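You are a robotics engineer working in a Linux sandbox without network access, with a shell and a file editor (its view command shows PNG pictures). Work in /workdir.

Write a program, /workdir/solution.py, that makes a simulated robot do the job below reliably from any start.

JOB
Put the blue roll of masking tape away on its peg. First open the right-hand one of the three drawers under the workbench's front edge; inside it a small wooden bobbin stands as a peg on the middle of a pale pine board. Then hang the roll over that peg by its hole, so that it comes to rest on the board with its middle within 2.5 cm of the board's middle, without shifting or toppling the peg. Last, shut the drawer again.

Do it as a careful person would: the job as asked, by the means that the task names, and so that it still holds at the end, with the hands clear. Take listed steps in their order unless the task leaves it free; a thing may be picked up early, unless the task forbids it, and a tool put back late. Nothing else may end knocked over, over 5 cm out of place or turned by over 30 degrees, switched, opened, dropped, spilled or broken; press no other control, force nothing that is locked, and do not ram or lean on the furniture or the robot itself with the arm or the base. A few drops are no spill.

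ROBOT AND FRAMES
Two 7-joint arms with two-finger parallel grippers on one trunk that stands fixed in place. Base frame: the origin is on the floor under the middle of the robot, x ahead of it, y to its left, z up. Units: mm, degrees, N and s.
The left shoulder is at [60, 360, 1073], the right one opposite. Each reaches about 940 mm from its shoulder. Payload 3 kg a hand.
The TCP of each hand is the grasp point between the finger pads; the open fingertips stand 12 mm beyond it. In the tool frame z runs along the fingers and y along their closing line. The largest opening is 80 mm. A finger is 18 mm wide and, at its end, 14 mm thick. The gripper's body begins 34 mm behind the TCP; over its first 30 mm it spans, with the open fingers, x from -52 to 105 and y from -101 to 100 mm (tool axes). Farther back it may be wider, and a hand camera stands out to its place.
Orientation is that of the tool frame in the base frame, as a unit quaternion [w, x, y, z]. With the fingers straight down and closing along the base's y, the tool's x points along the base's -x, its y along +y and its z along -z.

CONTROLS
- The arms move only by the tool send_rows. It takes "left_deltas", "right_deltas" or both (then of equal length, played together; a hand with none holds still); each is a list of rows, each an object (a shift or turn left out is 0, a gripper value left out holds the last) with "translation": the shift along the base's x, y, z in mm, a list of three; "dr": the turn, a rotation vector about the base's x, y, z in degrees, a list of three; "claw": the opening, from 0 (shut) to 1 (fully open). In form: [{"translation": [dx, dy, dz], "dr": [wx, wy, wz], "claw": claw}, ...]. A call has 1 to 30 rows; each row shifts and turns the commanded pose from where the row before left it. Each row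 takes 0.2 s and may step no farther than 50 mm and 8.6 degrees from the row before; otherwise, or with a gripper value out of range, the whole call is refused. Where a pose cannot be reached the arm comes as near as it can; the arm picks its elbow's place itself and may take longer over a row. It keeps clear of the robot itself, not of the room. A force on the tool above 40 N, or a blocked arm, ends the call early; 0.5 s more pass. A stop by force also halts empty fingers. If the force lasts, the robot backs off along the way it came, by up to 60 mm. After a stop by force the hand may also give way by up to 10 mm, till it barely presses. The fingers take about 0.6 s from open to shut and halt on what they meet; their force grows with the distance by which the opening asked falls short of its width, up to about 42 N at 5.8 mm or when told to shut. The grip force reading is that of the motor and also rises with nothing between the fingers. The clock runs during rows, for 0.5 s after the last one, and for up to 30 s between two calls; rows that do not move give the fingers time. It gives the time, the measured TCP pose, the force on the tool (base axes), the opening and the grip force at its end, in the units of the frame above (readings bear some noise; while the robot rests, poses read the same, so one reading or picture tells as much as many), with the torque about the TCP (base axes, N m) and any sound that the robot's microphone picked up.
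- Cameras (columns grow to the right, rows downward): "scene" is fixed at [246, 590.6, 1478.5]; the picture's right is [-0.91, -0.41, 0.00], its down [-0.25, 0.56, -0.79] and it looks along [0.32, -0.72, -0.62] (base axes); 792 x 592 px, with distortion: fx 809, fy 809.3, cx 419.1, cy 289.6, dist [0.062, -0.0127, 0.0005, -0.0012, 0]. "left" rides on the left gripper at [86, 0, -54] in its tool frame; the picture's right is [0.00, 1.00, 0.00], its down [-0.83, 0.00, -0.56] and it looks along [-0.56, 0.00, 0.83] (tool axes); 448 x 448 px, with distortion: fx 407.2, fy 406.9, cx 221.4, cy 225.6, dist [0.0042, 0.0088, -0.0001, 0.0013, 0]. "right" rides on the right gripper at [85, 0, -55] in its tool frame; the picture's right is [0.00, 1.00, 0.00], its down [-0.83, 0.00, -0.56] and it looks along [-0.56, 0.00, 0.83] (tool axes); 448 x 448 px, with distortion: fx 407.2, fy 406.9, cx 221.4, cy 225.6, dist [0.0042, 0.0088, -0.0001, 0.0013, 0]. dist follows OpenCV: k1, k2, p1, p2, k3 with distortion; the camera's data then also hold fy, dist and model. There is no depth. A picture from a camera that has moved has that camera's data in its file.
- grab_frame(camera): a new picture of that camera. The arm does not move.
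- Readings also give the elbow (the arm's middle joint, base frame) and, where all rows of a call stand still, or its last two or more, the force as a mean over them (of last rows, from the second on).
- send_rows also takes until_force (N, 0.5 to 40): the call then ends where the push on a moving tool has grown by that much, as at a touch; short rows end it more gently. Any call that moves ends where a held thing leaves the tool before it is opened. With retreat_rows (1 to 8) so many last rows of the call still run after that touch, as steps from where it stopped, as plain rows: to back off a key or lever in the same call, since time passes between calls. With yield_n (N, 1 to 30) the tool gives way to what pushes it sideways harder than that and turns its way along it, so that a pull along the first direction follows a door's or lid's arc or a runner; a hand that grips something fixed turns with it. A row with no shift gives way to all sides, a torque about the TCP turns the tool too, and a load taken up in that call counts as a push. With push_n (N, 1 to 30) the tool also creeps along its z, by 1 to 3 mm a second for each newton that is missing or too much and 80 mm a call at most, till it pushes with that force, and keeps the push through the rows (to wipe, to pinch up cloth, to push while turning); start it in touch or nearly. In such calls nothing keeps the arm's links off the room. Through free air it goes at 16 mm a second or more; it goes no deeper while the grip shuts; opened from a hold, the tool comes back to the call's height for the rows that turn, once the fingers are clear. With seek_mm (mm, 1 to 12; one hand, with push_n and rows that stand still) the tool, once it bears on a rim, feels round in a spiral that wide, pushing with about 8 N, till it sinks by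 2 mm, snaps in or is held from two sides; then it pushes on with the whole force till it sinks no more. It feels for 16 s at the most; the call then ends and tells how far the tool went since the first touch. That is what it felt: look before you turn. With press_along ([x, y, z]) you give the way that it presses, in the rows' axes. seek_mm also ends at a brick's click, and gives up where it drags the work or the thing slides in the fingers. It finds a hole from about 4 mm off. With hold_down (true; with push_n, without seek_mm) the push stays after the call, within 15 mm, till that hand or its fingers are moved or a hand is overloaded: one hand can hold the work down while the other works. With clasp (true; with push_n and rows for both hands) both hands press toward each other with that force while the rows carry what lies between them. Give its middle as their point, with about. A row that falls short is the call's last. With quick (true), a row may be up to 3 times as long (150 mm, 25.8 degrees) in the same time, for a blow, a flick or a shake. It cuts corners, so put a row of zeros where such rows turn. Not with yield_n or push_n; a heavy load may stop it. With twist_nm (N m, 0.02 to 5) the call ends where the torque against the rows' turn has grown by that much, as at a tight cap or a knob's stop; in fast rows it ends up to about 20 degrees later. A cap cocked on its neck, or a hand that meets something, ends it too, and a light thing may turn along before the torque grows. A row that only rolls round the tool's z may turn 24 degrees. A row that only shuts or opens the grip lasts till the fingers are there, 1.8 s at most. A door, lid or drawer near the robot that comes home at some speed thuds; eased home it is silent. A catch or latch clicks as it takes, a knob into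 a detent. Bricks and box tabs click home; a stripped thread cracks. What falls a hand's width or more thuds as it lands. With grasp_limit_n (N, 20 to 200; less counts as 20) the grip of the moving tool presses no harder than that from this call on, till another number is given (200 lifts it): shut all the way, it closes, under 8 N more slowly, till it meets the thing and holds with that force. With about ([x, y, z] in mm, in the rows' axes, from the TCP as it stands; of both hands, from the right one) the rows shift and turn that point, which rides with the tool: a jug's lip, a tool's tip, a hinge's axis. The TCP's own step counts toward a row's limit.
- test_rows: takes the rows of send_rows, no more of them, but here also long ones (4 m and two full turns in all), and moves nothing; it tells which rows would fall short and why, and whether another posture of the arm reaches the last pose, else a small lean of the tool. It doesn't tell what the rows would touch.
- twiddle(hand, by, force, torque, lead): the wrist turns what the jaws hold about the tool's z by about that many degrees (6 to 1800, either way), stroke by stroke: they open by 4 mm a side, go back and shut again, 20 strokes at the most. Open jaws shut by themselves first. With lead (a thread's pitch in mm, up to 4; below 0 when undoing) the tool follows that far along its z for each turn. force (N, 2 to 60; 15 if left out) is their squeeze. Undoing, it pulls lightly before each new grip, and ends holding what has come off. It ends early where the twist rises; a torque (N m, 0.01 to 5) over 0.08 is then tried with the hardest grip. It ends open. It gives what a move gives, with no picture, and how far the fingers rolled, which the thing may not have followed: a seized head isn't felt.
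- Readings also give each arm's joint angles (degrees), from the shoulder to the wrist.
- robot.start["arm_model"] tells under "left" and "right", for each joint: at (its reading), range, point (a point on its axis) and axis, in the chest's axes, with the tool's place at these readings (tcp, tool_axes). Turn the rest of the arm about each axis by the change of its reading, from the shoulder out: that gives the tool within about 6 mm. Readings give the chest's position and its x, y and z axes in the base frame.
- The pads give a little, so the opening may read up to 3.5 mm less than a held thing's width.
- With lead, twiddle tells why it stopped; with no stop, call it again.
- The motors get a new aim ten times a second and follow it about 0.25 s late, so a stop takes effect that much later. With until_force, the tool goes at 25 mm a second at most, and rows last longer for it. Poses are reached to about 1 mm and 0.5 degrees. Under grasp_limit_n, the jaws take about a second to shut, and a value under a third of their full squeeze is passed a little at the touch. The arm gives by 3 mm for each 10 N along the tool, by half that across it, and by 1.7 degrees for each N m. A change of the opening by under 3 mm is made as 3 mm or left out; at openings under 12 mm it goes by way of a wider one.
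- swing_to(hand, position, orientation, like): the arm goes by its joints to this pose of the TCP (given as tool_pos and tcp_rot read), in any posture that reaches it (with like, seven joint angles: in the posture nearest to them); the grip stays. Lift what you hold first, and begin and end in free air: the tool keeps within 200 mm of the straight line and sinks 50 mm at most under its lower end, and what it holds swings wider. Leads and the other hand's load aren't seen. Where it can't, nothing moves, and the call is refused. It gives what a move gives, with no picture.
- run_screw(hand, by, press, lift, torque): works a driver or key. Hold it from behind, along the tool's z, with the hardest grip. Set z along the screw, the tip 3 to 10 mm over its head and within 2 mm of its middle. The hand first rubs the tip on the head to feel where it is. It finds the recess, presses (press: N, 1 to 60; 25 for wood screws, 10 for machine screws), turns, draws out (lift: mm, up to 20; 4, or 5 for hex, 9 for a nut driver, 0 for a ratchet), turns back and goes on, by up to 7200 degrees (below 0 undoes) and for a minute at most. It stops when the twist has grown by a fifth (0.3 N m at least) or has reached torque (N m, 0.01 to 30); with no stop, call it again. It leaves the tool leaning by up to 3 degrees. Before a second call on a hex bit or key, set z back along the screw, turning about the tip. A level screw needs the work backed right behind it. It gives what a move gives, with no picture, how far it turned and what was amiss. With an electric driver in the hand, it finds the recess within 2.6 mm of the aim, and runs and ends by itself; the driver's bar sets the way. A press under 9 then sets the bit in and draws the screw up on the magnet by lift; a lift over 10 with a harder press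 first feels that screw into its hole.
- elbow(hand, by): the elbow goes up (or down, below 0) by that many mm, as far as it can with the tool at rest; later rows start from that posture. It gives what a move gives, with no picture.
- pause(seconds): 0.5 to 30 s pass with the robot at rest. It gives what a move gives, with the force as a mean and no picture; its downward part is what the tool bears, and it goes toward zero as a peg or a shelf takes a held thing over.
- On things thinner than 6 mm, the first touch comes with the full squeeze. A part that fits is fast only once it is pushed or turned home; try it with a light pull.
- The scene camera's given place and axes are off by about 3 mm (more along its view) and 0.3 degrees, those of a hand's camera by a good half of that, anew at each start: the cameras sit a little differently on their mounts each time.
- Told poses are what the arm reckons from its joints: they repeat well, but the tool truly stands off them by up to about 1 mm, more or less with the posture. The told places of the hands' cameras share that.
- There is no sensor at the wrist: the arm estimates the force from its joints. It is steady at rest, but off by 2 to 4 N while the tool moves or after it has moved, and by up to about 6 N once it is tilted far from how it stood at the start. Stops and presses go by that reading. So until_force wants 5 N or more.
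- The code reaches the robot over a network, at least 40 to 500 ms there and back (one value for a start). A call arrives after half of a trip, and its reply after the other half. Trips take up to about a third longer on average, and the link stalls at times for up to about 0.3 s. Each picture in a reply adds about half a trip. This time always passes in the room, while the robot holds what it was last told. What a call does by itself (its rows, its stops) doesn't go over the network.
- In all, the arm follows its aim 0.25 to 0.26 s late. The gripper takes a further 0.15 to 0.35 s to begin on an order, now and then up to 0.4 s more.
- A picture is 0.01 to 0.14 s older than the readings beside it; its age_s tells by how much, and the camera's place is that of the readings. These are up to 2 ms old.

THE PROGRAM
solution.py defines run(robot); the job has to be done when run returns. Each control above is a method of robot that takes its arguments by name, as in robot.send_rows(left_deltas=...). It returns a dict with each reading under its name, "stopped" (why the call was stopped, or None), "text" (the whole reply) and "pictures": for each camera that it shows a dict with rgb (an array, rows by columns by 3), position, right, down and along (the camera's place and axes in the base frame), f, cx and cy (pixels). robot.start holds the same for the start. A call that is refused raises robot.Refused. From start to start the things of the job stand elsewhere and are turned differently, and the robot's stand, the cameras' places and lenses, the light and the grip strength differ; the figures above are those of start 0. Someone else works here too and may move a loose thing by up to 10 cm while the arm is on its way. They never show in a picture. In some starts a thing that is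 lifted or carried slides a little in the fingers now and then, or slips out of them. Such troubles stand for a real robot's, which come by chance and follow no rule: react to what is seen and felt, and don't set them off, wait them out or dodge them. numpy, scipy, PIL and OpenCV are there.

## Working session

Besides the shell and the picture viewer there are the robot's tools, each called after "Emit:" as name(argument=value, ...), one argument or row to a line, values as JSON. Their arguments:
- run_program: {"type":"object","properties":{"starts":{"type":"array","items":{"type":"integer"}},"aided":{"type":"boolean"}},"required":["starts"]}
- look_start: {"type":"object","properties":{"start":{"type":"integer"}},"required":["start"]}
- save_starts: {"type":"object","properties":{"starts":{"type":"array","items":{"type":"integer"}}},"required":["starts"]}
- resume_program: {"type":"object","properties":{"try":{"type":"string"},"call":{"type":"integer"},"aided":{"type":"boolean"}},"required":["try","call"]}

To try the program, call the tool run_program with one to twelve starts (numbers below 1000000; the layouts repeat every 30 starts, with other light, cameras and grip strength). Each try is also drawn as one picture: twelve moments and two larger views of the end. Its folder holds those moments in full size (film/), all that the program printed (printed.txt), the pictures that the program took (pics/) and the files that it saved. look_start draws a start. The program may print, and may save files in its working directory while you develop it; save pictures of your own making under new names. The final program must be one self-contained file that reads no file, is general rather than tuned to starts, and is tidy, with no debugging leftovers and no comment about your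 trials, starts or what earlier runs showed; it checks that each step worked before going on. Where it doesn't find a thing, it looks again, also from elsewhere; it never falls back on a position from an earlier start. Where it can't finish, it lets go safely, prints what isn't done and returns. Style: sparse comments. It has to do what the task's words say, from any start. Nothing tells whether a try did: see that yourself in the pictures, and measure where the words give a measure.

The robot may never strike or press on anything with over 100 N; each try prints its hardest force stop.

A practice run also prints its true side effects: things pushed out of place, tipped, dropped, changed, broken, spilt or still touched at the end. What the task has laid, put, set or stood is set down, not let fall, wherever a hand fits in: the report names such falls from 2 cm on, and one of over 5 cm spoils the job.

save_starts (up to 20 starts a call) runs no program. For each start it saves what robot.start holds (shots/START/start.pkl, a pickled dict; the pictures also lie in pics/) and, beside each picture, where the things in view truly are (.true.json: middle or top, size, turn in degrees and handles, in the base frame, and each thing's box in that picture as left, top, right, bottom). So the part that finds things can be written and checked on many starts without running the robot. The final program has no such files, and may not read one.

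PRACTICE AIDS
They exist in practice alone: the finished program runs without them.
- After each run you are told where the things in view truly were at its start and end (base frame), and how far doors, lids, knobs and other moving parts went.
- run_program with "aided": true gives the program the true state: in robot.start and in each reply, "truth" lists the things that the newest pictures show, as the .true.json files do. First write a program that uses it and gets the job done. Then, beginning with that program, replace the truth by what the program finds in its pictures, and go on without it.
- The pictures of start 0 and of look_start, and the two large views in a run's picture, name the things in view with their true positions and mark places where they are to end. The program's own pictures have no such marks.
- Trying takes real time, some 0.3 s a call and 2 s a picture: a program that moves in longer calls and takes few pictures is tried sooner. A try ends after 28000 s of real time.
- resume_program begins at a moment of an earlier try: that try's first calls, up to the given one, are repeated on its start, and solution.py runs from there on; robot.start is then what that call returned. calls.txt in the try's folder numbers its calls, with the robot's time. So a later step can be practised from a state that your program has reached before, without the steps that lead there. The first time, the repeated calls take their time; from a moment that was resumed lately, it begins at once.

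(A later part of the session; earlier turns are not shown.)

```bash
cd /workdir && awk '/plan_pick/{f=1} f' runs/008_start14/moves.txt | grep -v "find_board\|find_peg\|withdraw\|begin<" | cut -c1-200 | sed 's/q \[[^]]*\]//' | head -150
```

```text
   plan_pick right [  3.4  44.5  23.5  57.4 -16.4  81.   43.7] -15 [  0.  -47.    9.5] yaw -0.0 tilt 180.0 (0.5 s)
95.0 left park<begin [ 400.   500.3 1130.2] F [ 0.1 -0.3  0.3] w 80.0  
99.0 right move_roll<hang_roll [ 364.5 -110.3  921.5] F [-0.5  0.4 -2.2] w 60.2  
   picture 6 move_roll right tape [776.0, -195.0, 881.0] 0 drawer 352.7 peg [440.0, -118.0, 727.0]
107.4 right jaws<pick [ 782.8 -143.  1056.7] F [-0.1  0.3 -1.3] w 41.9  
109.0 right pick<move_roll [ 783.1 -142.8  988.1] F [-0.3  2.3 -0.6] w 41.9  
   picture 7 pick right tape [776.0, -195.0, 881.0] 0 drawer 352.7 peg [440.0, -118.0, 727.0]
   find_roll [ 775.3 -196.3  879.1] yaw -5.5 tilt 0.0 (0.5 s)
111.2 right pick<move_roll [ 791.7 -152.3  989. ] F [-0.8  0.9 -0.6] w 41.9  
   picture 8 pick right tape [776.0, -195.0, 881.0] 0 drawer 352.7 peg [440.0, -118.0, 727.0]
   find_roll [ 775.4 -196.1  879.1] yaw -5.5 tilt 0.0 (0.5 s)
113.8 right pick<move_roll [ 792.3 -152.2  924.7] F [-0.1  0.3 -1.2] w 41.9  
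   picture 9 pick right tape [776.0, -195.0, 881.0] 0 drawer 352.7 peg [440.0, -118.0, 727.0]
   find_roll [ 775.7 -196.   879.1] yaw -5.5 tilt 0.0 (0.5 s)
117.4 right pick<move_roll [ 792.7 -152.5  889. ] F [1.  0.7 0.1] w 41.9  
119.2 right jaws<pick [ 792.7 -152.6  889.1] F [1.1 0.7 0. ] w 16.0  
   picture 10 check_hold right tape [775.0, -195.0, 881.0] 0 drawer 352.7 peg [440.0, -118.0, 727.0]
   find_held_roll [ 774.5 -196.9  879.8] yaw -20.8 tilt 2.7 (0.1 s)
   check_hold [  1.3 -47.8   9.6] yaw 0.1 tilt 177.2 (0.1 s)
   plan_carry [468.  -68.1 729. ] yaw -26.5 tilt 177.2 (0.0 s)
121.2 right carry<move_roll [ 792.1 -152.7  910.3] F [-0.3 -0.6 -4.5] w 16.0  
   picture 11 check_hold right tape [775.0, -195.0, 902.0] 0 drawer 352.7 peg [440.0, -118.0, 727.0]
   find_held_roll [ 774.4 -196.7  901.3] yaw -20.9 tilt 2.9 (0.1 s)
   check_hold [  0.9 -47.4   9.1] yaw 0.1 tilt 177.1 (0.1 s)
123.9 right carry<move_roll [690.6 -88.5 910. ] F [ 1.  -0.1 -0.7] w 0.0  stopped in row 7 (right hand): the held thing left the tool; the commanded pose is now t
   check_hold FAILED (0.0 s)
125.4 right jaws<move_roll [690.6 -88.3 910.2] F [ 0.2 -0.8 -1.2] w 26.9  
131.6 right park<begin [ 399.8 -499.8 1129.6] F [ 1.7 -0.1 -1.8] w 26.9  
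136.6 left hang_roll [ 367.4 -111.5  920.7] F [ 0.1 -1.8 -1.4] w 80.0  
   picture 12 hang_roll left tape [704.0, -151.0, 881.0] 0 drawer 352.7 peg [440.0, -118.0, 727.0]
   find_roll None (0.0 s)
   picture 13 locate_roll scene tape [704.0, -151.0, 881.0] 0 drawer 352.7 peg [440.0, -118.0, 727.0]
   find_roll [ 699.4 -149.3  879.1] yaw -5.5 tilt 0.0 (0.7 s)
   plan_pick right [  2.4  31.1  25.   79.6 -13.3  72.2  48.8] -15 [  0.  -47.    9.5] yaw -0.0 tilt 180.0 (0.9 s)
145.3 left park<begin [ 399.4  499.7 1129.7] F [ 0.3 -0.3 -0.7] w 80.0  
149.8 right move_roll<hang_roll [ 367.6 -110.7  921.3] F [-1.2  0.5  0. ] w 26.9  
   picture 14 move_roll right tape [704.0, -151.0, 881.0] 0 drawer 352.7 peg [440.0, -118.0, 727.0]
157.6 right jaws<pick [ 716.  -105.1 1056.7] F [-0.3  1.9 -1.6] w 41.9  
159.1 right pick<move_roll [ 715.8 -105.8  988.9] F [0.2 0.8 0.1] w 41.9  
   picture 15 pick right tape [704.0, -151.0, 881.0] 0 drawer 352.7 peg [440.0, -118.0, 727.0]
   find_roll [ 703.  -152.   879.1] yaw -5.5 tilt 0.0 (0.5 s)
161.2 right pick<move_roll [ 719.5 -107.6  988. ] F [-1.7  1.  -1.1] w 41.9  
   picture 16 pick right tape [704.0, -151.0, 881.0] 0 drawer 352.7 peg [440.0, -118.0, 727.0]
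   find_roll [ 703.1 -151.9  879.1] yaw -5.5 tilt 0.0 (0.5 s)
163.8 right pick<move_roll [ 718.9 -107.6  925.5] F [ 0.3  1.5 -0.7] w 41.9  
   picture 17 pick right tape [704.0, -151.0, 881.0] 0 drawer 352.7 peg [440.0, -118.0, 727.0]
   find_roll [ 703.3 -151.9  879.1] yaw -5.5 tilt 0.0 (0.5 s)
167.3 right pick<move_roll [ 719.8 -108.2  888. ] F [ 0.7 -0.1 -0.1] w 41.9  
168.8 right jaws<pick [ 719.6 -108.1  888.1] F [-0.1 -0.6  0. ] w 16.3  
   picture 18 check_hold right tape [705.0, -152.0, 881.0] 0 drawer 352.7 peg [440.0, -118.0, 727.0]
   find_held_roll [ 704.4 -153.1  881.5] yaw -20.0 tilt 1.2 (0.1 s)
   check_hold [ -1.1 -47.5   6.6] yaw 0.0 tilt 179.0 (0.1 s)
   plan_carry [465.3 -67.6 727.1] yaw -26.5 tilt 179.0 (0.0 s)
170.7 right carry<move_roll [ 719.6 -108.   907.5] F [ 0.2  0.4 -2.5] w 9.0  
   check_hold FAILED (0.0 s)
   check_hold FAILED (0.0 s)
172.2 right jaws<move_roll [ 719.5 -108.   907.4] F [ 0.   0.3 -2.6] w 26.9  
178.4 right park<begin [ 400.  -500.4 1129.5] F [ 1.3  2.3 -1.8] w 26.9  
183.3 left hang_roll [ 366.6 -111.   921. ] F [ 0.1 -0.6  0.6] w 80.0  
   picture 19 hang_roll left tape [707.0, -151.0, 881.0] 0 drawer 352.7 peg [440.0, -118.0, 727.0]
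   find_roll None (0.0 s)
   picture 20 locate_roll scene tape [707.0, -151.0, 881.0] 0 drawer 352.7 peg [440.0, -118.0, 727.0]
   find_roll [ 697.8 -143.8  879.1] yaw -5.5 tilt 0.0 (0.7 s)
   plan_pick right [  2.9  31.3  25.   79.4 -13.3  72.2  49.3] -15 [  0.  -47.    9.5] yaw -0.0 tilt 180.0 (1.0 s)
192.1 left park<begin [ 399.8  500.3 1130. ] F [-0.6 -0.5  0.1] w 80.0  
196.6 right move_roll<hang_roll [ 368.5 -111.3  920.9] F [-1.   0.7 -0.4] w 26.9  
   picture 21 move_roll right tape [707.0, -151.0, 881.0] 0 drawer 352.7 peg [440.0, -118.0, 727.0]
204.2 right jaws<pick [ 714.4  -99.7 1056.5] F [-1.2  0.9 -0.4] w 41.9  
205.8 right pick<move_roll [ 713.5 -100.2  989. ] F [0.4 2.3 0.1] w 41.9  
   picture 22 pick right tape [707.0, -151.0, 881.0] 0 drawer 352.7 peg [440.0, -118.0, 727.0]
   find_roll [ 706.1 -152.3  879.1] yaw -5.5 tilt 0.0 (0.5 s)
207.9 right pick<move_roll [ 722.7 -107.8  988.6] F [-0.8  1.6 -1.3] w 41.9  
   picture 23 pick right tape [707.0, -151.0, 881.0] 0 drawer 352.7 peg [440.0, -118.0, 727.0]
   find_roll [ 705.8 -152.3  879.1] yaw -5.5 tilt 0.0 (0.5 s)
210.4 right pick<move_roll [ 722.4 -107.8  925.3] F [-0.1  1.3 -0.5] w 41.9  
   picture 24 pick right tape [707.0, -151.0, 881.0] 0 drawer 352.7 peg [440.0, -118.0, 727.0]
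   find_roll [ 706.4 -152.5  879.1] yaw -5.5 tilt 0.0 (0.4 s)
213.9 right pick<move_roll [ 723.1 -108.8  887.4] F [ 0.4 -0.8  1. ] w 41.9  
215.6 right jaws<pick [ 723.1 -108.8  887.6] F [ 0.3 -0.7  1. ] w 16.0  
   picture 25 check_hold right tape [705.0, -152.0, 881.0] 0 drawer 352.7 peg [440.0, -118.0, 727.0]
   find_held_roll [ 705.3 -153.3  877.8] yaw -20.5 tilt 4.4 (0.1 s)
   check_hold [  1.2 -47.9   9.9] yaw 0.1 tilt 175.5 (0.1 s)
   plan_carry [467.1 -67.7 729.6] yaw -26.5 tilt 175.5 (0.0 s)
217.5 right carry<move_roll [ 722.7 -109.2  913.1] F [-0.2  1.3 -4. ] w 16.0  
   picture 26 check_hold right tape [705.0, -152.0, 906.0] 0 drawer 352.7 peg [440.0, -118.0, 727.0]
   find_held_roll [ 705.1 -153.6  903.4] yaw -20.6 tilt 4.7 (0.1 s)
   check_hold [  1.  -47.7   9.8] yaw 0.2 tilt 175.2 (0.1 s)
219.9 right carry<move_roll [660.5 -69.8 912.4] F [ 1.8 -0.7 -1.5] w 0.0  stopped in row 5 (right hand): the held thing left the tool; the commanded pose is now t
   check_hold FAILED (0.0 s)
221.4 right jaws<move_roll [660.5 -69.7 912.3] F [ 1.6 -0.4 -1.5] w 26.9  
227.6 right park<begin [ 399.5 -500.2 1130. ] F [ 0.8  1.5 -1. ] w 26.9  
232.7 left hang_roll [ 367.3 -111.4  921.3] F [-0.8 -0.1 -0.2] w 80.0  
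   picture 27 hang_roll left tape [674.0, -129.0, 881.0] 0 drawer 352.7 peg [440.0, -118.0, 727.0]
   find_roll None (0.0 s)
   picture 28 locate_roll scene tape [674.0, -129.0, 881.0] 0 drawer 352.7 peg [440.0, -118.0, 727.0]
   find_roll [ 668.5 -126.   879.1] yaw -5.5 tilt 0.0 (0.6 s)
   plan_pick right [  3.6  27.   25.5  86.  -12.   69.7  51.3] -15 [  0.  -47.    9.5] yaw -0.0 tilt 180.0 (0.9 s)
241.2 left park<begin [ 399.9  500.5 1129.8] F [-0.7 -1.4 -0.8] w 80.0  
245.7 right move_roll<hang_roll [ 368.1 -110.9  921. ] F [1.5 1.2 0.2] w 26.9  
   picture 29 move_roll right tape [674.0, -129.0, 881.0] 0 drawer 352.7 peg [440.0, -118.0, 727.0]
253.0 right jaws<pick [ 684.9  -81.9 1056.6] F [-0.4  1.3 -1. ] w 41.9  
254.5 right pick<move_roll [684.3 -81.8 989. ] F [ 0.1  2.7 -0.5] w 41.9  
   picture 30 pick right tape [674.0, -129.0, 881.0] 0 drawer 352.7 peg [440.0, -118.0, 727.0]
   find_roll [ 673.  -130.3  879.1] yaw -5.5 tilt 0.0 (0.4 s)
256.6 right pick<move_roll [689.8 -86.8 987.8] F [-0.5  1.1 -0.8] w 41.9  
   picture 31 pick right tape [674.0, -129.0, 881.0] 0 drawer 352.7 peg [440.0, -118.0, 727.0]
   find_roll [ 672.9 -129.9  879.1] yaw -5.5 tilt 0.0 (0.5 s)
259.1 right pick<move_roll [689.8 -85.7 925. ] F [0.8 0.9 0. ] w 41.9  
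   picture 32 pick right tape [674.0, -129.0, 881.0] 0 drawer 352.7 peg [440.0, -118.0, 727.0]
   find_roll [ 673.2 -130.1  879.1] yaw -5.5 tilt 0.0 (0.5 s)
262.7 right pick<move_roll [689.9 -85.7 889.1] F [-1.6  1.1  0.7] w 41.9  
264.6 right jaws<pick [689.5 -85.8 888.8] F [-0.4  1.3  0.6] w 16.0  
   picture 33 check_hold right tape [672.0, -129.0, 881.0] 0 drawer 352.7 peg [440.0, -118.0, 727.0]
   find_held_roll [ 672.  -130.3  879. ] yaw -20.7 tilt 3.4 (0.1 s)
   check_hold [  0.7 -47.9   9.4] yaw 0.1 tilt 177.1 (0.1 s)
   plan_carry [466.9 -67.4 729.4] yaw -26.5 tilt 177.1 (0.0 s)
266.5 right carry<move_roll [689.3 -86.  911.5] F [ 0.2  1.3 -2.9] w 16.0  
   picture 34 check_hold right tape [672.0, -129.0, 904.0] 0 drawer 352.7 peg [440.0, -118.0, 727.0]
   find_held_roll [ 671.7 -130.3  901.7] yaw -20.7 tilt 3.8 (0.1 s)
   check_hold [  0.8 -47.8   9.4] yaw 0.1 tilt 176.7 (0.1 s)
270.8 right carry<move_roll [478.1  44.7 908. ] F [ 0.3  1.7 -2.7] w 15.7  
   picture 35 check_hold right tape [457.0, 4.0, 899.0] 3 drawer 352.7 peg [440.0, -118.0, 727.0]
   find_held_roll [456.3   2.2 899.5] yaw -26.3 tilt 1.3 (0.1 s)
   check_hold [  1.2 -47.5   9.8] yaw 0.1 tilt 178.0 (0.1 s)
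273.9 right carry<move_roll [477.5  44.1 779.9] F [-0.7  1.5 -1.4] w 15.7  
   picture 36 check_hold right tape [456.0, 3.0, 771.0] 3 drawer 352.7 peg [440.0, -118.0, 727.0]
   find_held_roll [454.7   1.6 772.4] yaw -26.8 tilt 1.8 (0.1 s)
   check_hold [  1.6 -47.9   8.9] yaw 0.0 tilt 178.8 (0.1 s)
276.8 right carry<move_roll [466.4 -67.6 779.8] F [-1.8  2.7 -2.2] w 15.4  
   picture 37 check_hold right tape [445.0, -109.0, 764.0] 3 drawer 352.7 peg [440.0, -118.0, 727.0]
   find_held_roll [ 445.  -110.   765.9] yaw -26.7 tilt 2.4 (0.1 s)
   check_hold [  0.7 -47.   15.4] yaw 0.1 tilt 178.3 (0.1 s)
   plan_carry [466.9 -68.2 735.4] yaw -26.4 tilt 178.3 (0.0 s)
278.5 right carry<move_roll [467.  -67.9 788.2] F [ 0.5  1.  -4.4] w 15.4  
   picture 38 check_hold right tape [446.0, -109.0, 773.0] 3 drawer 352.7 peg [440.0, -118.0, 727.0]
   find_held_roll [ 444.7 -109.9  775.8] yaw -26.4 tilt 3.3 (0.1 s)
   check_hold [  1.9 -47.2  13.7] yaw 0.1 tilt 179.4 (0.1 s)
280.4 right carry<move_roll [466.7 -67.3 786.8] F [ 0.   0.7 -1.5] w 15.4  
   picture 39 check_hold right tape [436.0, -122.0, 722.0] 0 drawer 352.7 peg [440.0, -118.0, 727.0]
   find_held_roll None (0.4 s)
   check_hold FAILED (0.4 s)
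   picture 40 check_hold right tape [436.0, -122.0, 722.0] 0 drawer 352.7 peg [440.0, -118.0, 727.0]
   find_held_roll None (0.4 s)
   check_hold FAILED (0.4 s)
283.1 right put_back<move_roll [466.6 -67.6 785.9] F [-0.8  0.  -1.7] w 0.0  stopped in row 1 (right hand): the held thing left the tool; the commanded pose is no
284.6 right jaws<move_roll [466.6 -67.6 785.8] F [-0.6  0.1 -1.4] w 26.9  
291.7 right park<begin [ 399.8 -500.6 1130.2] F [-0.3  1.8 -1.2] w 26.9  
296.7 left hang_roll [ 366.5 -111.6  921. ] F [-0.6 -0.1 -0.2] w 80.0  
   picture 41 hang_roll left tape [436.0, -122.0, 722.0] 0 drawer 352.7 peg [440.0, -118.0, 727.0]
   find_roll [ 439.6 -122.8  722.1] yaw -5.5 tilt 0.0 (0.5 s)
```

```bash
cd /workdir && for s in 12 18; do echo == $s; awk '/plan_pick/{f=1} f' runs/008_start$s/moves.txt | grep -v "find_board\|find_peg\|withdraw\|begin<\|find_held\|park<\| pick " | sed 's/q \[[^]]*\]//' | cut -c1-170 | awk '/slide_by_wall/{exit} 1'; done
```

```text
== 12
   plan_pick left [  8.7  36.7  24.2  74.8 -24.   62.9  45.6] 15 [  2.  -47.    9.3] yaw -0.0 tilt 168.0 (0.7 s)
95.5 left move_roll<hang_roll [ 413.2 -126.6  909.9] F [ 1.  -0.5 -1.9] w 59.9  
   picture 6 move_roll left tape [771.0, 18.0, 870.0] 0 drawer 354.3 peg [489.0, -135.0, 717.0]
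103.3 left jaws<pick [ 749.7   45.5 1045.7] F [-1.6 -1.8 -1.2] w 42.2  
104.7 left pick<move_roll [748.8  44.7 976. ] F [-0.3 -1.7 -1.7] w 42.2  
   find_roll [770.2  20.2 868.1] yaw -6.4 tilt 0.0 (0.4 s)
106.5 left pick<move_roll [742.5  63.5 974.2] F [-0.1 -1.8 -2.6] w 42.2  
   find_roll [770.1  19.9 868.1] yaw -6.4 tilt 0.0 (0.5 s)
108.8 left pick<move_roll [755.8  65.8 913.5] F [-0.6 -1.1 -1.5] w 42.2  
   find_roll [770.3  20.1 868.1] yaw -6.4 tilt 0.0 (0.5 s)
112.1 left pick<move_roll [763.4  66.4 877.1] F [-1.7 -1.7 -0.7] w 42.2  
113.9 left jaws<pick [763.6  66.5 877.2] F [-1.4 -1.7 -0.3] w 17.8  
   picture 10 check_hold left tape [772.0, 21.0, 870.0] 0 drawer 354.3 peg [489.0, -135.0, 717.0]
   check_hold [  1.5 -43.8   7.6] yaw -0.0 tilt 168.0 (0.1 s)
   plan_carry [484.7 -80.1 717.8] yaw 3.6 tilt 168.0 (0.0 s)
115.7 left carry<move_roll [763.3  66.5 896.5] F [-0.2 -1.3 -2.4] w 20.7  
   picture 11 check_hold left tape [772.0, 21.0, 870.0] 0 drawer 354.3 peg [489.0, -135.0, 717.0]
   check_hold [ 11.1 -38.8   3.1] yaw 0.5 tilt 172.1 (0.4 s)
   plan_carry [504.7 -87.  715.8] yaw -6.4 tilt 172.1 (0.0 s)
117.7 left carry<move_roll [763.   66.4 900.5] F [-1.4 -1.8 -1.7] w 0.0  stopped in row 1 (left hand): the held thing left the tool; the commanded pose is now the measure
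   check_hold FAILED (0.0 s)
119.1 left jaws<move_roll [763.2  66.4 900.2] F [-1.5 -1.8 -1.7] w 27.0  
126.1 left hang_roll [ 413.8 -124.   909.1] F [-1.9 -1.3 -1.7] w 27.0  
   picture 12 hang_roll left tape [772.0, 21.0, 870.0] 0 drawer 354.3 peg [489.0, -135.0, 717.0]
   find_roll None (0.0 s)
   picture 13 locate_roll scene tape [772.0, 21.0, 870.0] 0 drawer 354.3 peg [489.0, -135.0, 717.0]
   find_roll [778.3   4.5 868.1] yaw -6.4 tilt 0.0 (0.7 s)
   plan_pick left [  8.5  36.7  24.2  74.9 -24.   62.8  45.4] 15 [  2.  -47.    9.3] yaw -0.0 tilt 168.0 (0.6 s)
133.3 left move_roll<hang_roll [ 414.4 -124.9  909.9] F [-1.4  0.7 -1. ] w 27.0  
   picture 14 move_roll left tape [772.0, 21.0, 870.0] 0 drawer 354.3 peg [489.0, -135.0, 717.0]
140.1 left jaws<pick [ 750.8   48.  1045.4] F [-0.6 -1.4 -2.4] w 42.2  
141.5 left pick<move_roll [750.4  47.8 975.4] F [ 0.  -1.1 -0.8] w 42.2  
   find_roll [770.5  22.8 868.1] yaw -6.4 tilt 0.0 (0.5 s)
143.7 left pick<move_roll [743.1  66.5 975.9] F [-0.2 -1.4 -3. ] w 42.2  
   find_roll [770.7  22.3 868.1] yaw -6.4 tilt 0.0 (0.5 s)
146.1 left pick<move_roll [755.8  67.4 913.2] F [-0.6 -1.7 -1.2] w 42.2  
   find_roll [770.8  22.8 868.1] yaw -6.4 tilt 0.0 (0.5 s)
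149.4 left pick<move_roll [764.7  68.6 877. ] F [-2.  -1.2  0.7] w 42.2  
151.1 left jaws<pick [764.6  68.6 877. ] F [-1.5 -1.2 -0.7] w 16.6  
   picture 18 check_hold left tape [773.0, 23.0, 870.0] 0 drawer 354.3 peg [489.0, -135.0, 717.0]
   check_hold [  1.3 -44.1   7.6] yaw -0.1 tilt 167.8 (0.1 s)
   plan_carry [484.5 -80.  718. ] yaw 3.6 tilt 167.8 (0.0 s)
152.8 left carry<move_roll [764.2  68.9 896.1] F [ 1.1 -1.  -2.6] w 16.6  
   picture 19 check_hold left tape [773.0, 24.0, 889.0] 0 drawer 354.3 peg [489.0, -135.0, 717.0]
   check_hold [  1.6 -43.6   7.1] yaw 0.0 tilt 168.3 (0.1 s)
155.1 left carry<move_roll [668.   55.2 896.4] F [-1.2 -2.   0.6] w 0.0  stopped in row 6 (left hand): the held thing left the tool; the commanded pose is now the measure
   check_hold FAILED (0.0 s)
156.5 left jaws<move_roll [668.1  55.2 896.4] F [-0.6 -1.5 -1.3] w 27.0  
163.4 left hang_roll [ 414.3 -124.   909.6] F [ 1.  -1.  -1.2] w 27.0  
   picture 20 hang_roll left tape [712.0, 15.0, 870.0] 0 drawer 354.3 peg [489.0, -135.0, 717.0]
   find_roll None (0.0 s)
   picture 21 locate_roll scene tape [712.0, 15.0, 870.0] 0 drawer 354.3 peg [489.0, -135.0, 717.0]
   find_roll [717.3  -2.7 868.1] yaw -6.4 tilt 0.0 (0.7 s)
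   plan_pick left [  7.2  26.1  25.4  91.5 -22.   56.9  49. ] 15 [  2.  -47.    9.3] yaw -0.0 tilt 168.0 (0.7 s)
170.6 left move_roll<hang_roll [ 414.7 -124.1  909.1] F [-0.7 -0.7 -0.2] w 27.0  
   picture 22 move_roll left tape [712.0, 15.0, 870.0] 0 drawer 354.3 peg [489.0, -135.0, 717.0]
177.2 left jaws<pick [ 689.6   40.9 1045.7] F [-1.4 -2.3 -1. ] w 42.2  
178.7 left pick<move_roll [689.7  40.6 975.1] F [-1.  -2.2 -1.9] w 42.2  
   find_roll [710.3  17.  868.1] yaw -6.4 tilt 0.0 (0.5 s)
180.7 left pick<move_roll [682.2  59.8 975.4] F [-0.8 -2.4 -1.6] w 42.2  
   find_roll [710.3  17.  868.1] yaw -6.4 tilt 0.0 (0.5 s)
182.9 left pick<move_roll [696.   62.5 912.3] F [-0.1 -0.7 -0.9] w 42.2  
   find_roll [710.2  17.3 868.1] yaw -6.4 tilt 0.0 (0.5 s)
186.2 left pick<move_roll [702.9  64.1 877.9] F [-2.4 -0.9  1.1] w 42.2  
188.0 left jaws<pick [702.8  63.9 878.1] F [-2.1 -1.   0.7] w 17.8  
   picture 26 check_hold left tape [710.0, 18.0, 870.0] 0 drawer 354.3 peg [489.0, -135.0, 717.0]
   check_hold [  2.6 -43.9   8.5] yaw -0.1 tilt 168.0 (0.1 s)
   plan_carry [495.  -80.6 719.1] yaw -6.4 tilt 168.0 (0.0 s)
189.7 left carry<move_roll [703.7  64.7 898.2] F [-0.3 -0.9 -3.6] w 17.8  
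   picture 27 check_hold left tape [711.0, 19.0, 890.0] 0 drawer 354.3 peg [489.0, -135.0, 717.0]
   check_hold [  3.2 -44.1   8. ] yaw -0.2 tilt 168.6 (0.1 s)
193.3 left carry<move_roll [507.2  29.5 896. ] F [-1.1 -1.6 -3.1] w 17.8  
   picture 28 check_hold left tape [503.0, -17.0, 887.0] 1 drawer 354.3 peg [489.0, -135.0, 717.0]
   check_hold [  2.6 -44.    8.4] yaw -0.1 tilt 168.1 (0.1 s)
196.0 left carry<move_roll [506.3  29.3 770.7] F [-1.1 -1.4 -1.3] w 17.8  
   picture 29 check_hold left tape [502.0, -17.0, 762.0] 1 drawer 354.3 peg [489.0, -135.0, 717.0]
   check_hold [  2.6 -44.    8.6] yaw -0.1 tilt 168.2 (0.1 s)
198.7 left carry<move_roll [495.  -80.4 769.6] F [-0.9  0.6 -3.4] w 17.8  
   picture 30 check_hold left tape [490.0, -127.0, 762.0] 1 drawer 354.3 peg [489.0, -135.0, 717.0]
   check_hold [  2.5 -44.4   8.1] yaw 0.0 tilt 168.1 (0.1 s)
202.3 left touch_down<carry [495.2 -80.5 728. ] F [-1.2 -1.7 -1.4] w 17.0  
205.0 left touch_down<carry [496.  -80.1 721.7] F [-1.5 -0.6 -2.9] w 17.0  stopped in row 9 (left hand): the force on the tool changed by as much as was asked; the comman
206.3 left jaws<move_roll [496.  -80.2 721.9] F [-1.3 -0.6 -1.6] w 27.4  
215.0 left hang_roll [ 413.9 -124.6  909.6] F [-1.1  0.9 -0.9] w 27.4  
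   picture 31 hang_roll left tape [491.0, -125.0, 711.0] 0 drawer 354.3 peg [489.0, -135.0, 717.0]
   find_roll [ 492.6 -122.6  711.1] yaw -6.4 tilt 0.0 (0.5 s)
== 18
   plan_pick left [ -1.9  21.   26.3  97.  -20.7  56.7  52.7] 15 [  2.  -47.    9.3] yaw -0.0 tilt 168.0 (0.5 s)
82.2 left move_roll<hang_roll [482.  -30.4 922.5] F [ 0.1 -0.1  1.8] w 79.9   stops so far: 1, the hardest at 40 N
   picture 7 move_roll left tape [727.0, 88.0, 882.0] 0 drawer 353.1 peg [557.0, -25.0, 728.0]
87.8 left jaws<pick [ 702.4  135.  1057.8] F [ 0.5 -2.3 -2.4] w 42.2   stops so far: 1, the hardest at 40 N
89.0 left pick<move_roll [701.9 134.5 988. ] F [ 1.2 -0.4  1. ] w 42.2   stops so far: 1, the hardest at 40 N
   find_roll [725.9  88.  880.5] yaw 5.2 tilt 0.0 (0.5 s)
90.3 left pick<move_roll [690.3 125.7 987.2] F [1.6 0.3 1. ] w 42.2   stops so far: 1, the hardest at 40 N
   find_roll [726.1  88.  880.5] yaw 5.2 tilt 0.0 (0.5 s)
92.1 left pick<move_roll [703.3 128.5 925. ] F [ 1.2 -1.1  0. ] w 42.2   stops so far: 1, the hardest at 40 N
   find_roll [726.3  88.3 880.5] yaw 5.2 tilt 0.0 (0.5 s)
94.8 left pick<move_roll [710.  132.4 891. ] F [ 1.7 -1.4  0.5] w 42.2   stops so far: 1, the hardest at 40 N
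96.3 left jaws<pick [710.  132.5 890.8] F [ 1.5 -1.4  0.4] w 16.7   stops so far: 1, the hardest at 40 N
   picture 11 check_hold left tape [726.0, 89.0, 882.0] 0 drawer 353.1 peg [557.0, -25.0, 728.0]
   check_hold [  2.2 -45.4   9.5] yaw 0.1 tilt 167.7 (0.1 s)
   plan_carry [542.6  28.7 732.4] yaw 15.2 tilt 167.7 (0.1 s)
97.5 left carry<move_roll [709.6 133.2 910.2] F [ 2.3 -1.6 -0.8] w 16.7   stops so far: 1, the hardest at 40 N
   picture 12 check_hold left tape [726.0, 90.0, 901.0] 0 drawer 353.1 peg [557.0, -25.0, 728.0]
   check_hold [  2.3 -45.7   9.3] yaw 0.2 tilt 167.5 (0.1 s)
98.9 left carry<move_roll [650.8 135.5 910.3] F [ 2.7 -0.6 -1.3] w 0.0  stopped in row 4 (left hand): the held thing left the tool; the commanded pose is now the measured
   check_hold FAILED (0.0 s)
100.1 left jaws<move_roll [650.7 135.2 910.5] F [ 2.3 -1.  -1.4] w 26.9   stops so far: 1, the hardest at 40 N
106.0 left hang_roll [482.6 -30.7 921.6] F [ 2.6 -1.4 -0.6] w 26.9   stops so far: 1, the hardest at 40 N
   picture 13 hang_roll left tape [714.0, 91.0, 882.0] 0 drawer 353.1 peg [557.0, -25.0, 728.0]
   find_roll None (0.0 s)
   picture 14 locate_roll scene tape [714.0, 91.0, 882.0] 0 drawer 353.1 peg [557.0, -25.0, 728.0]
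   find_roll [725.8 101.9 880.5] yaw 5.2 tilt 0.0 (0.7 s)
   plan_pick right [ 26.8  47.7  22.9  54.5 -22.5  69.8  26.8] 15 [  2.  -47.    9.3] yaw -0.0 tilt 168.0 (0.5 s)
116.3 right move_roll<hang_roll [482.5 -31.5 923. ] F [0.5 0.4 0. ] w 59.8   stops so far: 1, the hardest at 40 N
   picture 15 move_roll right tape [714.0, 91.0, 882.0] 0 drawer 353.1 peg [557.0, -25.0, 728.0]
122.5 right jaws<pick [ 689.8  139.  1057.9] F [ 0.   0.2 -0.2] w 42.2   stops so far: 1, the hardest at 40 N
123.7 right pick<move_roll [690.3 139.2 988.4] F [-0.8  0.4  0.1] w 42.2   stops so far: 1, the hardest at 40 N
   find_roll [713.6  90.  880.5] yaw 5.2 tilt 0.0 (0.5 s)
125.1 right pick<move_roll [677.4 126.6 987.2] F [ 0.4  1.4 -0.5] w 42.2   stops so far: 1, the hardest at 40 N
   find_roll [714.1  89.3 880.5] yaw 5.2 tilt 0.0 (0.5 s)
126.9 right pick<move_roll [691.9 131.1 926.1] F [ 0.5 -0.1  0.1] w 42.2   stops so far: 1, the hardest at 40 N
   find_roll [758.5 130.6 880.5] yaw 5.2 tilt 0.0 (0.5 s)
134.0 right hang_roll [483.2 -31.9 922.2] F [-0.2  1.7  1.1] w 42.2   stops so far: 1, the hardest at 40 N
   picture 19 hang_roll right tape [779.0, 148.0, 882.0] 0 drawer 353.1 peg [557.0, -25.0, 728.0]
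   find_roll None (0.0 s)
   picture 20 locate_roll scene tape [779.0, 148.0, 882.0] 0 drawer 353.1 peg [557.0, -25.0, 728.0]
   find_roll [791.  158.7 880.5] yaw 5.2 tilt 0.0 (0.7 s)
   plan_pick left [ -6.   27.   25.4  88.4 -21.6  58.7  46.2] 15 [  2.  -47.    9.3] yaw -0.0 tilt 168.0 (0.5 s)
144.3 left move_roll<hang_roll [483.9 -31.3 922.6] F [ 1.2 -1.8  0.1] w 26.9   stops so far: 1, the hardest at 40 N
   picture 21 move_roll left tape [779.0, 148.0, 882.0] 0 drawer 353.1 peg [557.0, -25.0, 728.0]
150.4 left jaws<pick [ 755.4  195.6 1057.6] F [ 1.9 -0.7  0.1] w 42.2   stops so far: 1, the hardest at 40 N
151.6 left pick<move_roll [754.7 196.3 987.8] F [ 0.9 -0.1  1.4] w 42.2   stops so far: 1, the hardest at 40 N
   find_roll [778.1 148.5 880.5] yaw 5.2 tilt 0.0 (0.5 s)
152.9 left pick<move_roll [742.5 185.7 987.3] F [-0.2 -0.2  0.1] w 42.2   stops so far: 1, the hardest at 40 N
   find_roll [778.2 149.3 880.5] yaw 5.2 tilt 0.0 (0.5 s)
154.7 left pick<move_roll [755.  189.9 925.5] F [ 1.7 -0.7 -1.6] w 42.2   stops so far: 1, the hardest at 40 N
   find_roll [777.5 150.  880.5] yaw 5.2 tilt 0.0 (0.6 s)
157.6 left pick<move_roll [761.3 193.9 890.8] F [ 1.3 -1.2  0.8] w 42.2   stops so far: 1, the hardest at 40 N
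158.7 left jaws<pick [761.3 193.9 890.5] F [ 1.9 -0.9  1.6] w 16.0   stops so far: 1, the hardest at 40 N
   picture 25 check_hold left tape [777.0, 150.0, 882.0] 0 drawer 353.1 peg [557.0, -25.0, 728.0]
   check_hold [  1.9 -45.3   8.8] yaw 0.1 tilt 167.7 (0.1 s)
   plan_carry [542.5  28.1 731.6] yaw 15.2 tilt 167.7 (0.0 s)
159.8 left carry<move_roll [761.6 194.4 909.7] F [ 2.  -2.2 -1.4] w 16.0   stops so far: 1, the hardest at 40 N
   picture 26 check_hold left tape [778.0, 151.0, 901.0] 0 drawer 353.1 peg [557.0, -25.0, 728.0]
   check_hold [  2.5 -46.    8.5] yaw 0.1 tilt 167.2 (0.1 s)
163.3 left carry<move_roll [532.2 138.3 909.5] F [ 3.6 -1.8 -2.1] w 15.6   stops so far: 1, the hardest at 40 N
   picture 27 check_hold left tape [544.0, 94.0, 901.0] 0 drawer 353.1 peg [557.0, -25.0, 728.0]
   check_hold [  2.3 -45.5   8.6] yaw -0.1 tilt 167.2 (0.1 s)
165.7 left carry<move_roll [531.4 139.2 782.7] F [ 1.6 -0.4  0.4] w 15.6   stops so far: 1, the hardest at 40 N
   picture 28 check_hold left tape [544.0, 94.0, 774.0] 0 drawer 353.1 peg [557.0, -25.0, 728.0]
   check_hold [  2.2 -46.    8.5] yaw 0.1 tilt 167.7 (0.1 s)
167.8 left carry<move_roll [543.   27.7 781.8] F [ 1.   0.  -3.1] w 15.6   stops so far: 1, the hardest at 40 N
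   picture 29 check_hold left tape [555.0, -17.0, 773.0] 0 drawer 353.1 peg [557.0, -25.0, 728.0]
   check_hold [  2.  -45.8   8.9] yaw 0.1 tilt 167.7 (0.1 s)
170.7 left touch_down<carry [543.1  27.7 741. ] F [-0.1 -2.7 -0.7] w 15.6   stops so far: 1, the hardest at 40 N
173.6 left touch_down<carry [542.8  27.2 733.2] F [-0.1 -2.6  0.9] w 15.6  stopped in row 11 (left hand): the force on the tool changed by as much as was asked; the comma
174.5 left jaws<move_roll [542.8  27.1 733.1] F [ 0.3 -2.7  0.7] w 26.9   stops so far: 1, the hardest at 40 N
182.3 left hang_roll [482.  -31.2 922.4] F [ 1.8 -0.4 -0.7] w 26.9   stops so far: 1, the hardest at 40 N
   picture 30 hang_roll left tape [555.0, -17.0, 723.0] 0 drawer 353.1 peg [557.0, -25.0, 728.0]
   find_roll [557.6 -15.2 723.5] yaw 5.2 tilt 0.0 (0.5 s)
```

```bash
cd /workdir && grep -n -B6 -A6 "above 40\|force on the tool rose\|40 N" runs/008_start18/moves.txt | cut -c1-330 | head -40; grep -h "stopped" runs/008_start18/moves.txt | cut -c1-300
```

```text
10-12.8 right withdraw<locate_bench [ 476.1   77.6 1059.1] F [ 1.   1.  -0.8] w 79.9 q [ 47.   3.   2. 123. -29.  39.  64.] 
11-15.1 right begin<slide_by_handle [ 563.6   85.3 1059.6] F [ 1.1  1.1 -1.4] w 79.9 q [ 46.  11.  -1. 116. -85.  32.  18.] 
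12-16.2 right jaws<slide_by_handle [ 563.5   85.3 1059.6] F [ 1.1  1.1 -1.5] w 40.1 q [ 46.  11.  -1. 116. -84.  32.  18.] 
13-17.6 right slide_by_handle<slide_to [563.8  86.4 940.4] F [1.  2.2 0.2] w 40.1 q [  48.   23.   -4.  115. -100.   31.   38.] 
14-24.1 right slide_by_handle<slide_to [564.4  85.7 793.6] F [0.8 1.1 0.1] w 40.1 q [  48.   41.   -3.  107. -114.   35.   56.] 
15-30.3 right slide_by_handle<slide_to [633.8  92.6 735.1] F [ 1.1  1.1 -2.2] w 40.1 q [  54.   62.   -8.   92. -128.   61.   75.] 
16:31.7 right jaws<slide_by_handle [632.8  92.  732. ] F [ 1.3  0.5 -2. ] w 9.9 q [  54.   62.   -8.   92. -128.   61.   75.] stopped in row 2 (right hand): the force on the tool passed its limit at 40 N (the readings are from after the stop); the commanded pose is now the measured one stops so far: 1, the hardest at 40 N stoppe
17:33.5 right drag<slide_by_handle [581.6  87.9 733.3] F [17.7  9.5 -2.2] w 9.9 q [  49.   52.   -4.  100. -121.   41.   64.]  stops so far: 1, the hardest at 40 N
18:35.5 right drag<slide_by_handle [516.2  82.5 733.6] F [15.9  6.6 -1.5] w 9.9 q [  51.   46.   -2.  110. -118.   41.   65.]  stops so far: 1, the hardest at 40 N
19:37.2 right drag<slide_by_handle [457.8  77.6 733.8] F [16.1  7.1 -3.1] w 9.9 q [  54.   42.    1.  118. -117.   46.   69.]  stops so far: 1, the hardest at 40 N
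20:38.0 right ease<slide_by_handle [457.8  77.6 733.8] F [6.9 0.  5.3] w 9.9 q [  54.   42.    1.  118. -117.   46.   69.]  stops so far: 1, the hardest at 40 N
21:39.6 right jaws<slide_by_handle [457.8  77.6 733.8] F [ 1.9  1.3 -2.4] w 39.8 q [  54.   42.    1.  118. -116.   46.   68.]  stops so far: 1, the hardest at 40 N
22:40.5 right slide_by_handle<slide_to [429.9  74.8 744.6] F [ 2.4  0.4 -2. ] w 39.8 q [  56.   39.    2.  122. -115.   46.   69.]  stops so far: 1, the hardest at 40 N
23:43.1 right slide_by_handle<slide_to [ 433.8   73.4 1058.2] F [ 2.   1.6 -1.9] w 39.8 q [ 52.  -3.   4. 134. -82.  40.  24.]  stops so far: 1, the hardest at 40 N
24:45.9 right begin<slide_by_wall [ 504.9   80.  1057.6] F [-0.7  1.1 -0.4] w 39.8 q [ 43.  14.   2. 102.  -0.  64. -50.]  stops so far: 1, the hardest at 40 N
25:47.0 right jaws<slide_by_wall [ 504.7   80.2 1057.6] F [-0.7  1.  -0.6] w 59.8 q [ 43.  14.   2. 102.  -0.  64. -50.]  stops so far: 1, the hardest at 40 N
26:49.0 right slide_by_wall<slide_to [505.7  80.1 825.6] F [-1.1  0.6  1.7] w 59.8 q [ 44.  33.   1. 110.  -1.  37. -50.]  stops so far: 1, the hardest at 40 N
27:51.4 right slide_by_wall<slide_to [506.   79.8 784.9] F [-1.   2.1  1.7] w 59.8 q [ 44.  38.   1. 108.  -1.  33. -50.]  stops so far: 1, the hardest at 40 N
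28:52.9 right jaws<slide_by_wall [505.3  79.7 784.8] F [-3.1  1.2  1.8] w 22.1 q [ 44.  38.   1. 109.  -1.  33. -49.]  stops so far: 1, the hardest at 40 N
29:54.7 right drag<slide_by_wall [455.4  75.5 784.9] F [15.2  6.7  0.6] w 22.1 q [ 46.  34.   2. 118.  -2.  28. -46.]  stops so far: 1, the hardest at 40 N
30:56.6 right drag<slide_by_wall [392.5  70.4 784.8] F [13.5  3.3  0. ] w 22.1 q [ 50.  29.   2. 128.  -2.  23. -41.]  stops so far: 1, the hardest at 40 N
31:58.4 right drag<slide_by_wall [336.8  65.7 784.8] F [14.3  3.5 -0.3] w 22.1 q [ 55.  25.   2. 135.  -1.  20. -37.]  stops so far: 1, the hardest at 40 N
32:60.4 right drag<slide_by_wall [326.2  64.8 785. ] F [15.1  1.7 -0.2] w 22.1 q [ 56.  25.   1. 136.  -2.  20. -36.]  stops so far: 1, the hardest at 40 N
33:61.1 right ease<slide_by_wall [326.   64.8 785. ] F [9.4 0.3 0. ] w 22.1 q [ 56.  25.   1. 136.  -2.  20. -36.]  stops so far: 1, the hardest at 40 N
34:62.7 right jaws<slide_by_wall [326.   64.9 785. ] F [0.3 0.9 0.1] w 59.8 q [ 56.  25.   1. 136.  -2.  20. -35.]  stops so far: 1, the hardest at 40 N
35:64.8 right slide_by_wall<slide_to [ 322.4   64.8 1057.6] F [-0.4  0.8 -0.6] w 59.8 q [ 54.  -7.   5. 129.   0.  59. -38.]  stops so far: 1, the hardest at 40 N
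36:66.4 right begin<check_opening [ 327.9  -86.8 1057.9] F [-0.9  2.4 -0.3] w 59.8 q [ 45. -28.   0. 149.   0.  59. -50.]  stops so far: 1, the hardest at 40 N
37:67.1 right check_opening<slide_to [ 327.9  -86.6 1057.9] F [-0.8  2.3 -0.3] w 59.8 q [ 45. -28.   0. 149.   0.  59. -50.]  stops so far: 1, the hardest at 40 N
38-   picture 3 check_opening right tape [727.0, 88.0, 882.0] 0 drawer 353.1 peg [557.0, -25.0, 728.0]
39-   find_opening 354.0432765720869 (0.2 s)
40:70.1 right park<begin [ 400.1 -500.4 1130.5] F [-1.1  0.8 -0.1] w 59.8 q [-22. -34.  -0. 143.  -0.  72. -22.]  stops so far: 1, the hardest at 40 N
41:72.6 left begin<locate_peg [ 434.    73.9 1058. ] F [ 0.1 -1.1  1.8] w 79.9 q [ 36. -12.   2. 134.   0.  58.  42.]  stops so far: 1, the hardest at 40 N
42:73.4 left locate_peg<hang_roll [ 433.9   73.8 1057.9] F [ 0.3 -0.9  1.8] w 79.9 q [ 36. -12.   2. 134.   0.  58.  42.]  stops so far: 1, the hardest at 40 N
43-   picture 4 locate_peg left tape [727.0, 88.0, 882.0] 0 drawer 353.1 peg [557.0, -25.0, 728.0]
44-   find_board [555.9 -23.3 712.5] yaw 4.9 tilt 0.0 (0.4 s)
45-   find_peg None (0.1 s)
46:75.4 left begin<locate_peg [ 476.7  -12.6 1058.2] F [ 1.6  0.3 -2. ] w 79.9 q [ 37.   3.   4. 117.  -0.  60.  47.]  stops so far: 1, the hardest at 40 N
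47:76.6 left locate_peg<hang_roll [477.6 -12.2 972.3] F [ 0.2 -0.2  1.4] w 79.9 q [ 43.   9.  -1. 123.   0.  48.  47.]  stops so far: 1, the hardest at 40 N
48-   picture 5 locate_peg left tape [727.0, 88.0, 882.0] 0 drawer 353.1 peg [557.0, -25.0, 728.0]
49:78.0 left withdraw<locate_peg [ 477.   -12.5 1057.8] F [ 2.5 -0.3 -1.5] w 79.9 q [ 43.   3.  -1. 117.   0.  60.  47.]  stops so far: 1, the hardest at 40 N
31.7 right jaws<slide_by_handle [632.8  92.  732. ] F [ 1.3  0.5 -2. ] w 9.9 q [  54.   62.   -8.   92. -128.   61.   75.] stopped in row 2 (right hand): the force on the tool passed its limit at 40 N (the readings are from after the stop); the commanded pose is now the measured one stops so far: 1,
98.9 left carry<move_roll [650.8 135.5 910.3] F [ 2.7 -0.6 -1.3] w 0.0 q [ -0.  24.  23. 115. -29.  36.  61.] stopped in row 4 (left hand): the held thing left the tool; the commanded pose is now the measured one stops so far: 1, the hardest at 40 N stopped in row 4 (left hand): the held thing left 
173.6 left touch_down<carry [542.8  27.2 733.2] F [-0.1 -2.6  0.9] w 15.6 q [ 18.  42.  14. 116. -54.  21.  94.] stopped in row 11 (left hand): the force on the tool changed by as much as was asked; the commanded pose now lies on the row's line, as far along as the tool got stops so far: 1, the hard
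232.4 right drag<ease_home [635.1  90.4 731.7] F [-0.6  0.1 -2.5] w 9.9 q [  47.   61.   -0.   93. -133.   63.   71.] stopped in row 10 (right hand): the force on the tool changed by as much as was asked; the commanded pose now lies on the row's line, as far along as the tool got heard: thud stops s
234.5 right drag<ease_home [635.2  90.4 731.8] F [-1.5 -0.1 -2.6] w 9.9 q [  47.   62.   -0.   93. -133.   65.   72.] stopped in row 8 (right hand): the force on the tool changed by as much as was asked; the commanded pose now lies on the row's line, as far along as the tool got stops so far: 1, the
```

```bash
cd /workdir && grep -o "^[0-9.]* [a-z]* [a-z_<]*\|heard: [a-z]*" runs/008_*/moves.txt | grep -B1 heard | grep -v "^--" | paste - - | awk '{print $1,$3,$5}' | head -40; for d in runs/008_*; do echo $d $(grep -m1 -B1 "jaws<slide_by_handle.* w \(9\|10\)\." $d/moves.txt | sed 's/ w .*//' | cut -d' ' -f4- | tr '\n' ' ') $(grep -m1 "ease<slide_by_handle" $d/moves.txt| sed 's/ w .*//' | cut -d' ' -f4-); done; cat tplan.py
```

```text
runs/008_start10/moves.txt:190.0 drag<ease_home thud
runs/008_start13/moves.txt:214.0 drag<ease_home thud
runs/008_start14/moves.txt:356.1 drag<ease_home thud
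runs/008_start18/moves.txt:232.4 drag<ease_home thud
runs/008_start26/moves.txt:228.5 drag<ease_home thud
runs/008_start6/moves.txt:196.5 drag<ease_home thud
runs/008_start10 [609.2 43.4 722. ] F [-2.5 1.7 1.3] [609.1 43.4 722.2] F [-2.4 2. 2.2] [433.2 48.7 725.1] F [7.1 3.6 7.5]
runs/008_start11 [662.3 24. 722.2] F [-1.7 -1.5 1.6] [663.3 23.8 725.2] F [ 0.2 -1.9 8.5] [487.7 23.4 724.4] F [9.5 2.4 6.1]
runs/008_start12 [601.3 -35.3 719.3] F [-3.8 -3.8 -3.1] [601.2 -35.3 719.6] F [-3.7 -3.7 -2.9] [425.8 -16. 721.8] F [ 7.9 -1.5 4.7]
runs/008_start13 [620.2 116.5 728.3] F [-2.5 1.7 4.6] [620.3 116.1 727.2] F [-5.6 0.5 1.5] [445.4 105.9 730.3] F [ 4.7 -1.4 5.6]
runs/008_start14 [638.2 27.3 733.2] F [0.8 1.3 2.4] [637.6 27.1 730.6] F [-1.9 -0.1 2.6] [461.6 43.9 732.8] F [ 3.8 -2.7 3.8]
runs/008_start15 [639.5 66.6 730.6] F [-1.8 0. 2. ] [639.6 66.3 731.3] F [-1.2 -0.5 3.9] [464.1 68.9 733.6] F [ 8.1 -1.1 8.1]
runs/008_start16 [686.3 114.1 728.8] F [-0.8 -0.4 -0.3] [686.3 114.1 729.1] F [-0.5 -0.3 -0.3] [511.9 94.1 731.3] F [5.2 1.1 4.3]
runs/008_start18 [633.8 92.6 735.1] F [ 1.1 1.1 -2.2] [632.8 92. 732. ] F [ 1.3 0.5 -2. ] [457.8 77.6 733.8] F [6.9 0. 5.3]
runs/008_start26 [661.2 0.4 715.9] F [ 2.8 -2.8 -1.3] [661.2 0.1 716.7] F [ 3.1 -3. -2. ] [530.3 120.1 718.8] F [ 7. -6.8 3.6]
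runs/008_start4 [627.7 -56.2 715.7] F [-2.3 0. 1. ] [627. -56.1 713.5] F [-5. -0.7 -0.3] [451.7 -55.8 716.2] F [4.1 1.5 2.4]
runs/008_start6 [560.6 86.1 734.7] F [ 3.4 -1.6 2.3] [559.8 86. 732.5] F [ 2. -1.1 0.5] [385. 68.8 735.5] F [ 6.1 -5.1 5.3]
runs/008_start9 [658.5 -22.2 719.3] F [-1.3 1. -2.5] [658. -22.1 718.8] F [-2.3 2.9 -3.8] [482.8 -13.9 721.6] F [ 4.2 1.8 -0.1]
import geo,time,types,sys
from sol import *
pegx=float(sys.argv[1])
for s in (map(int,sys.argv[2:]) if sys.argv[2:] else range(30)):
    d,T=geo.load(s);h,R,a=geo.frame(T)
    j=Job(types.SimpleNamespace(start=d));j.bench=level(*h,a);j.opening=354
    j.peg=j.drawer()@Pose([pegx,-110,BOARD_Z]);t=time.time()
    roll=Pose(T['masking tape']['centre'],j.bench.R).at_height(h[2]+TOP_Z+12.5)
    try:
        arm,q,(spin,hold)=j.plan_pick(roll,j.on_peg(),range(-90,91,15),(0,12,22,28,33))
        t=time.time()-t
        g=roll@level(0,0,0,spin)@hold.inverse();P=arm.follow(q,[g@Pose(-Z*100),g])
        arm.readings.update({arm.name+'_joint angles':P[-1],arm.name+'_tool_pos':g.p,arm.name+'_tcp_rot':np.roll(Rotation.from_matrix(g.R).as_quat(),1)})
        w=j.plan_carry(arm,hold,j.on_peg());P2=arm.follow(P[-1],w)
        print(s,round(a),arm.name,'spin',spin,'lean %.0f'%(180-hold.tilt),'end yaw %.0f'%(w[-1].yaw-a),j.peg.local((w[-1]@hold).p),'slack %.0f %.0f gap %.0f %.0f'%(arm.slack(P),arm.slack(P2),j.clearance(np.vstack([arm.balls(x) for x in P]),354),j.clearance(np.vstack([arm.balls(x) for x in P2]),354)),'t %.1f'%t,end=' ')
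        for nm,poses,arms in [('peg',j.over_peg(),[arm])]+[('dr',p,None) for p in j.over_drawer()]+[('top%d'%y,[j.bench @ fingers_down(-80, y, HIGH_Z + 60, yaw, 10) for yaw in (0, -20, 20)],None) for y in (0,-220,220,440)]+[('op%d'%x,[j.bench @ fingers_down(x, -s * y, HIGH_Z, 90 * s) for s in (1, -1)],None) for x, y in ((-175, 170), (-230, 140), (-130, 200))]:
            try: j.choose([(3*i,p,[j.high(p),p]) for i,p in enumerate(poses)],arms)
            except Trouble: print('no',nm,end=' ')
        print()
    except Trouble as e: print(s,'FAIL',e,'t %.1f'%(time.time()-t))
```

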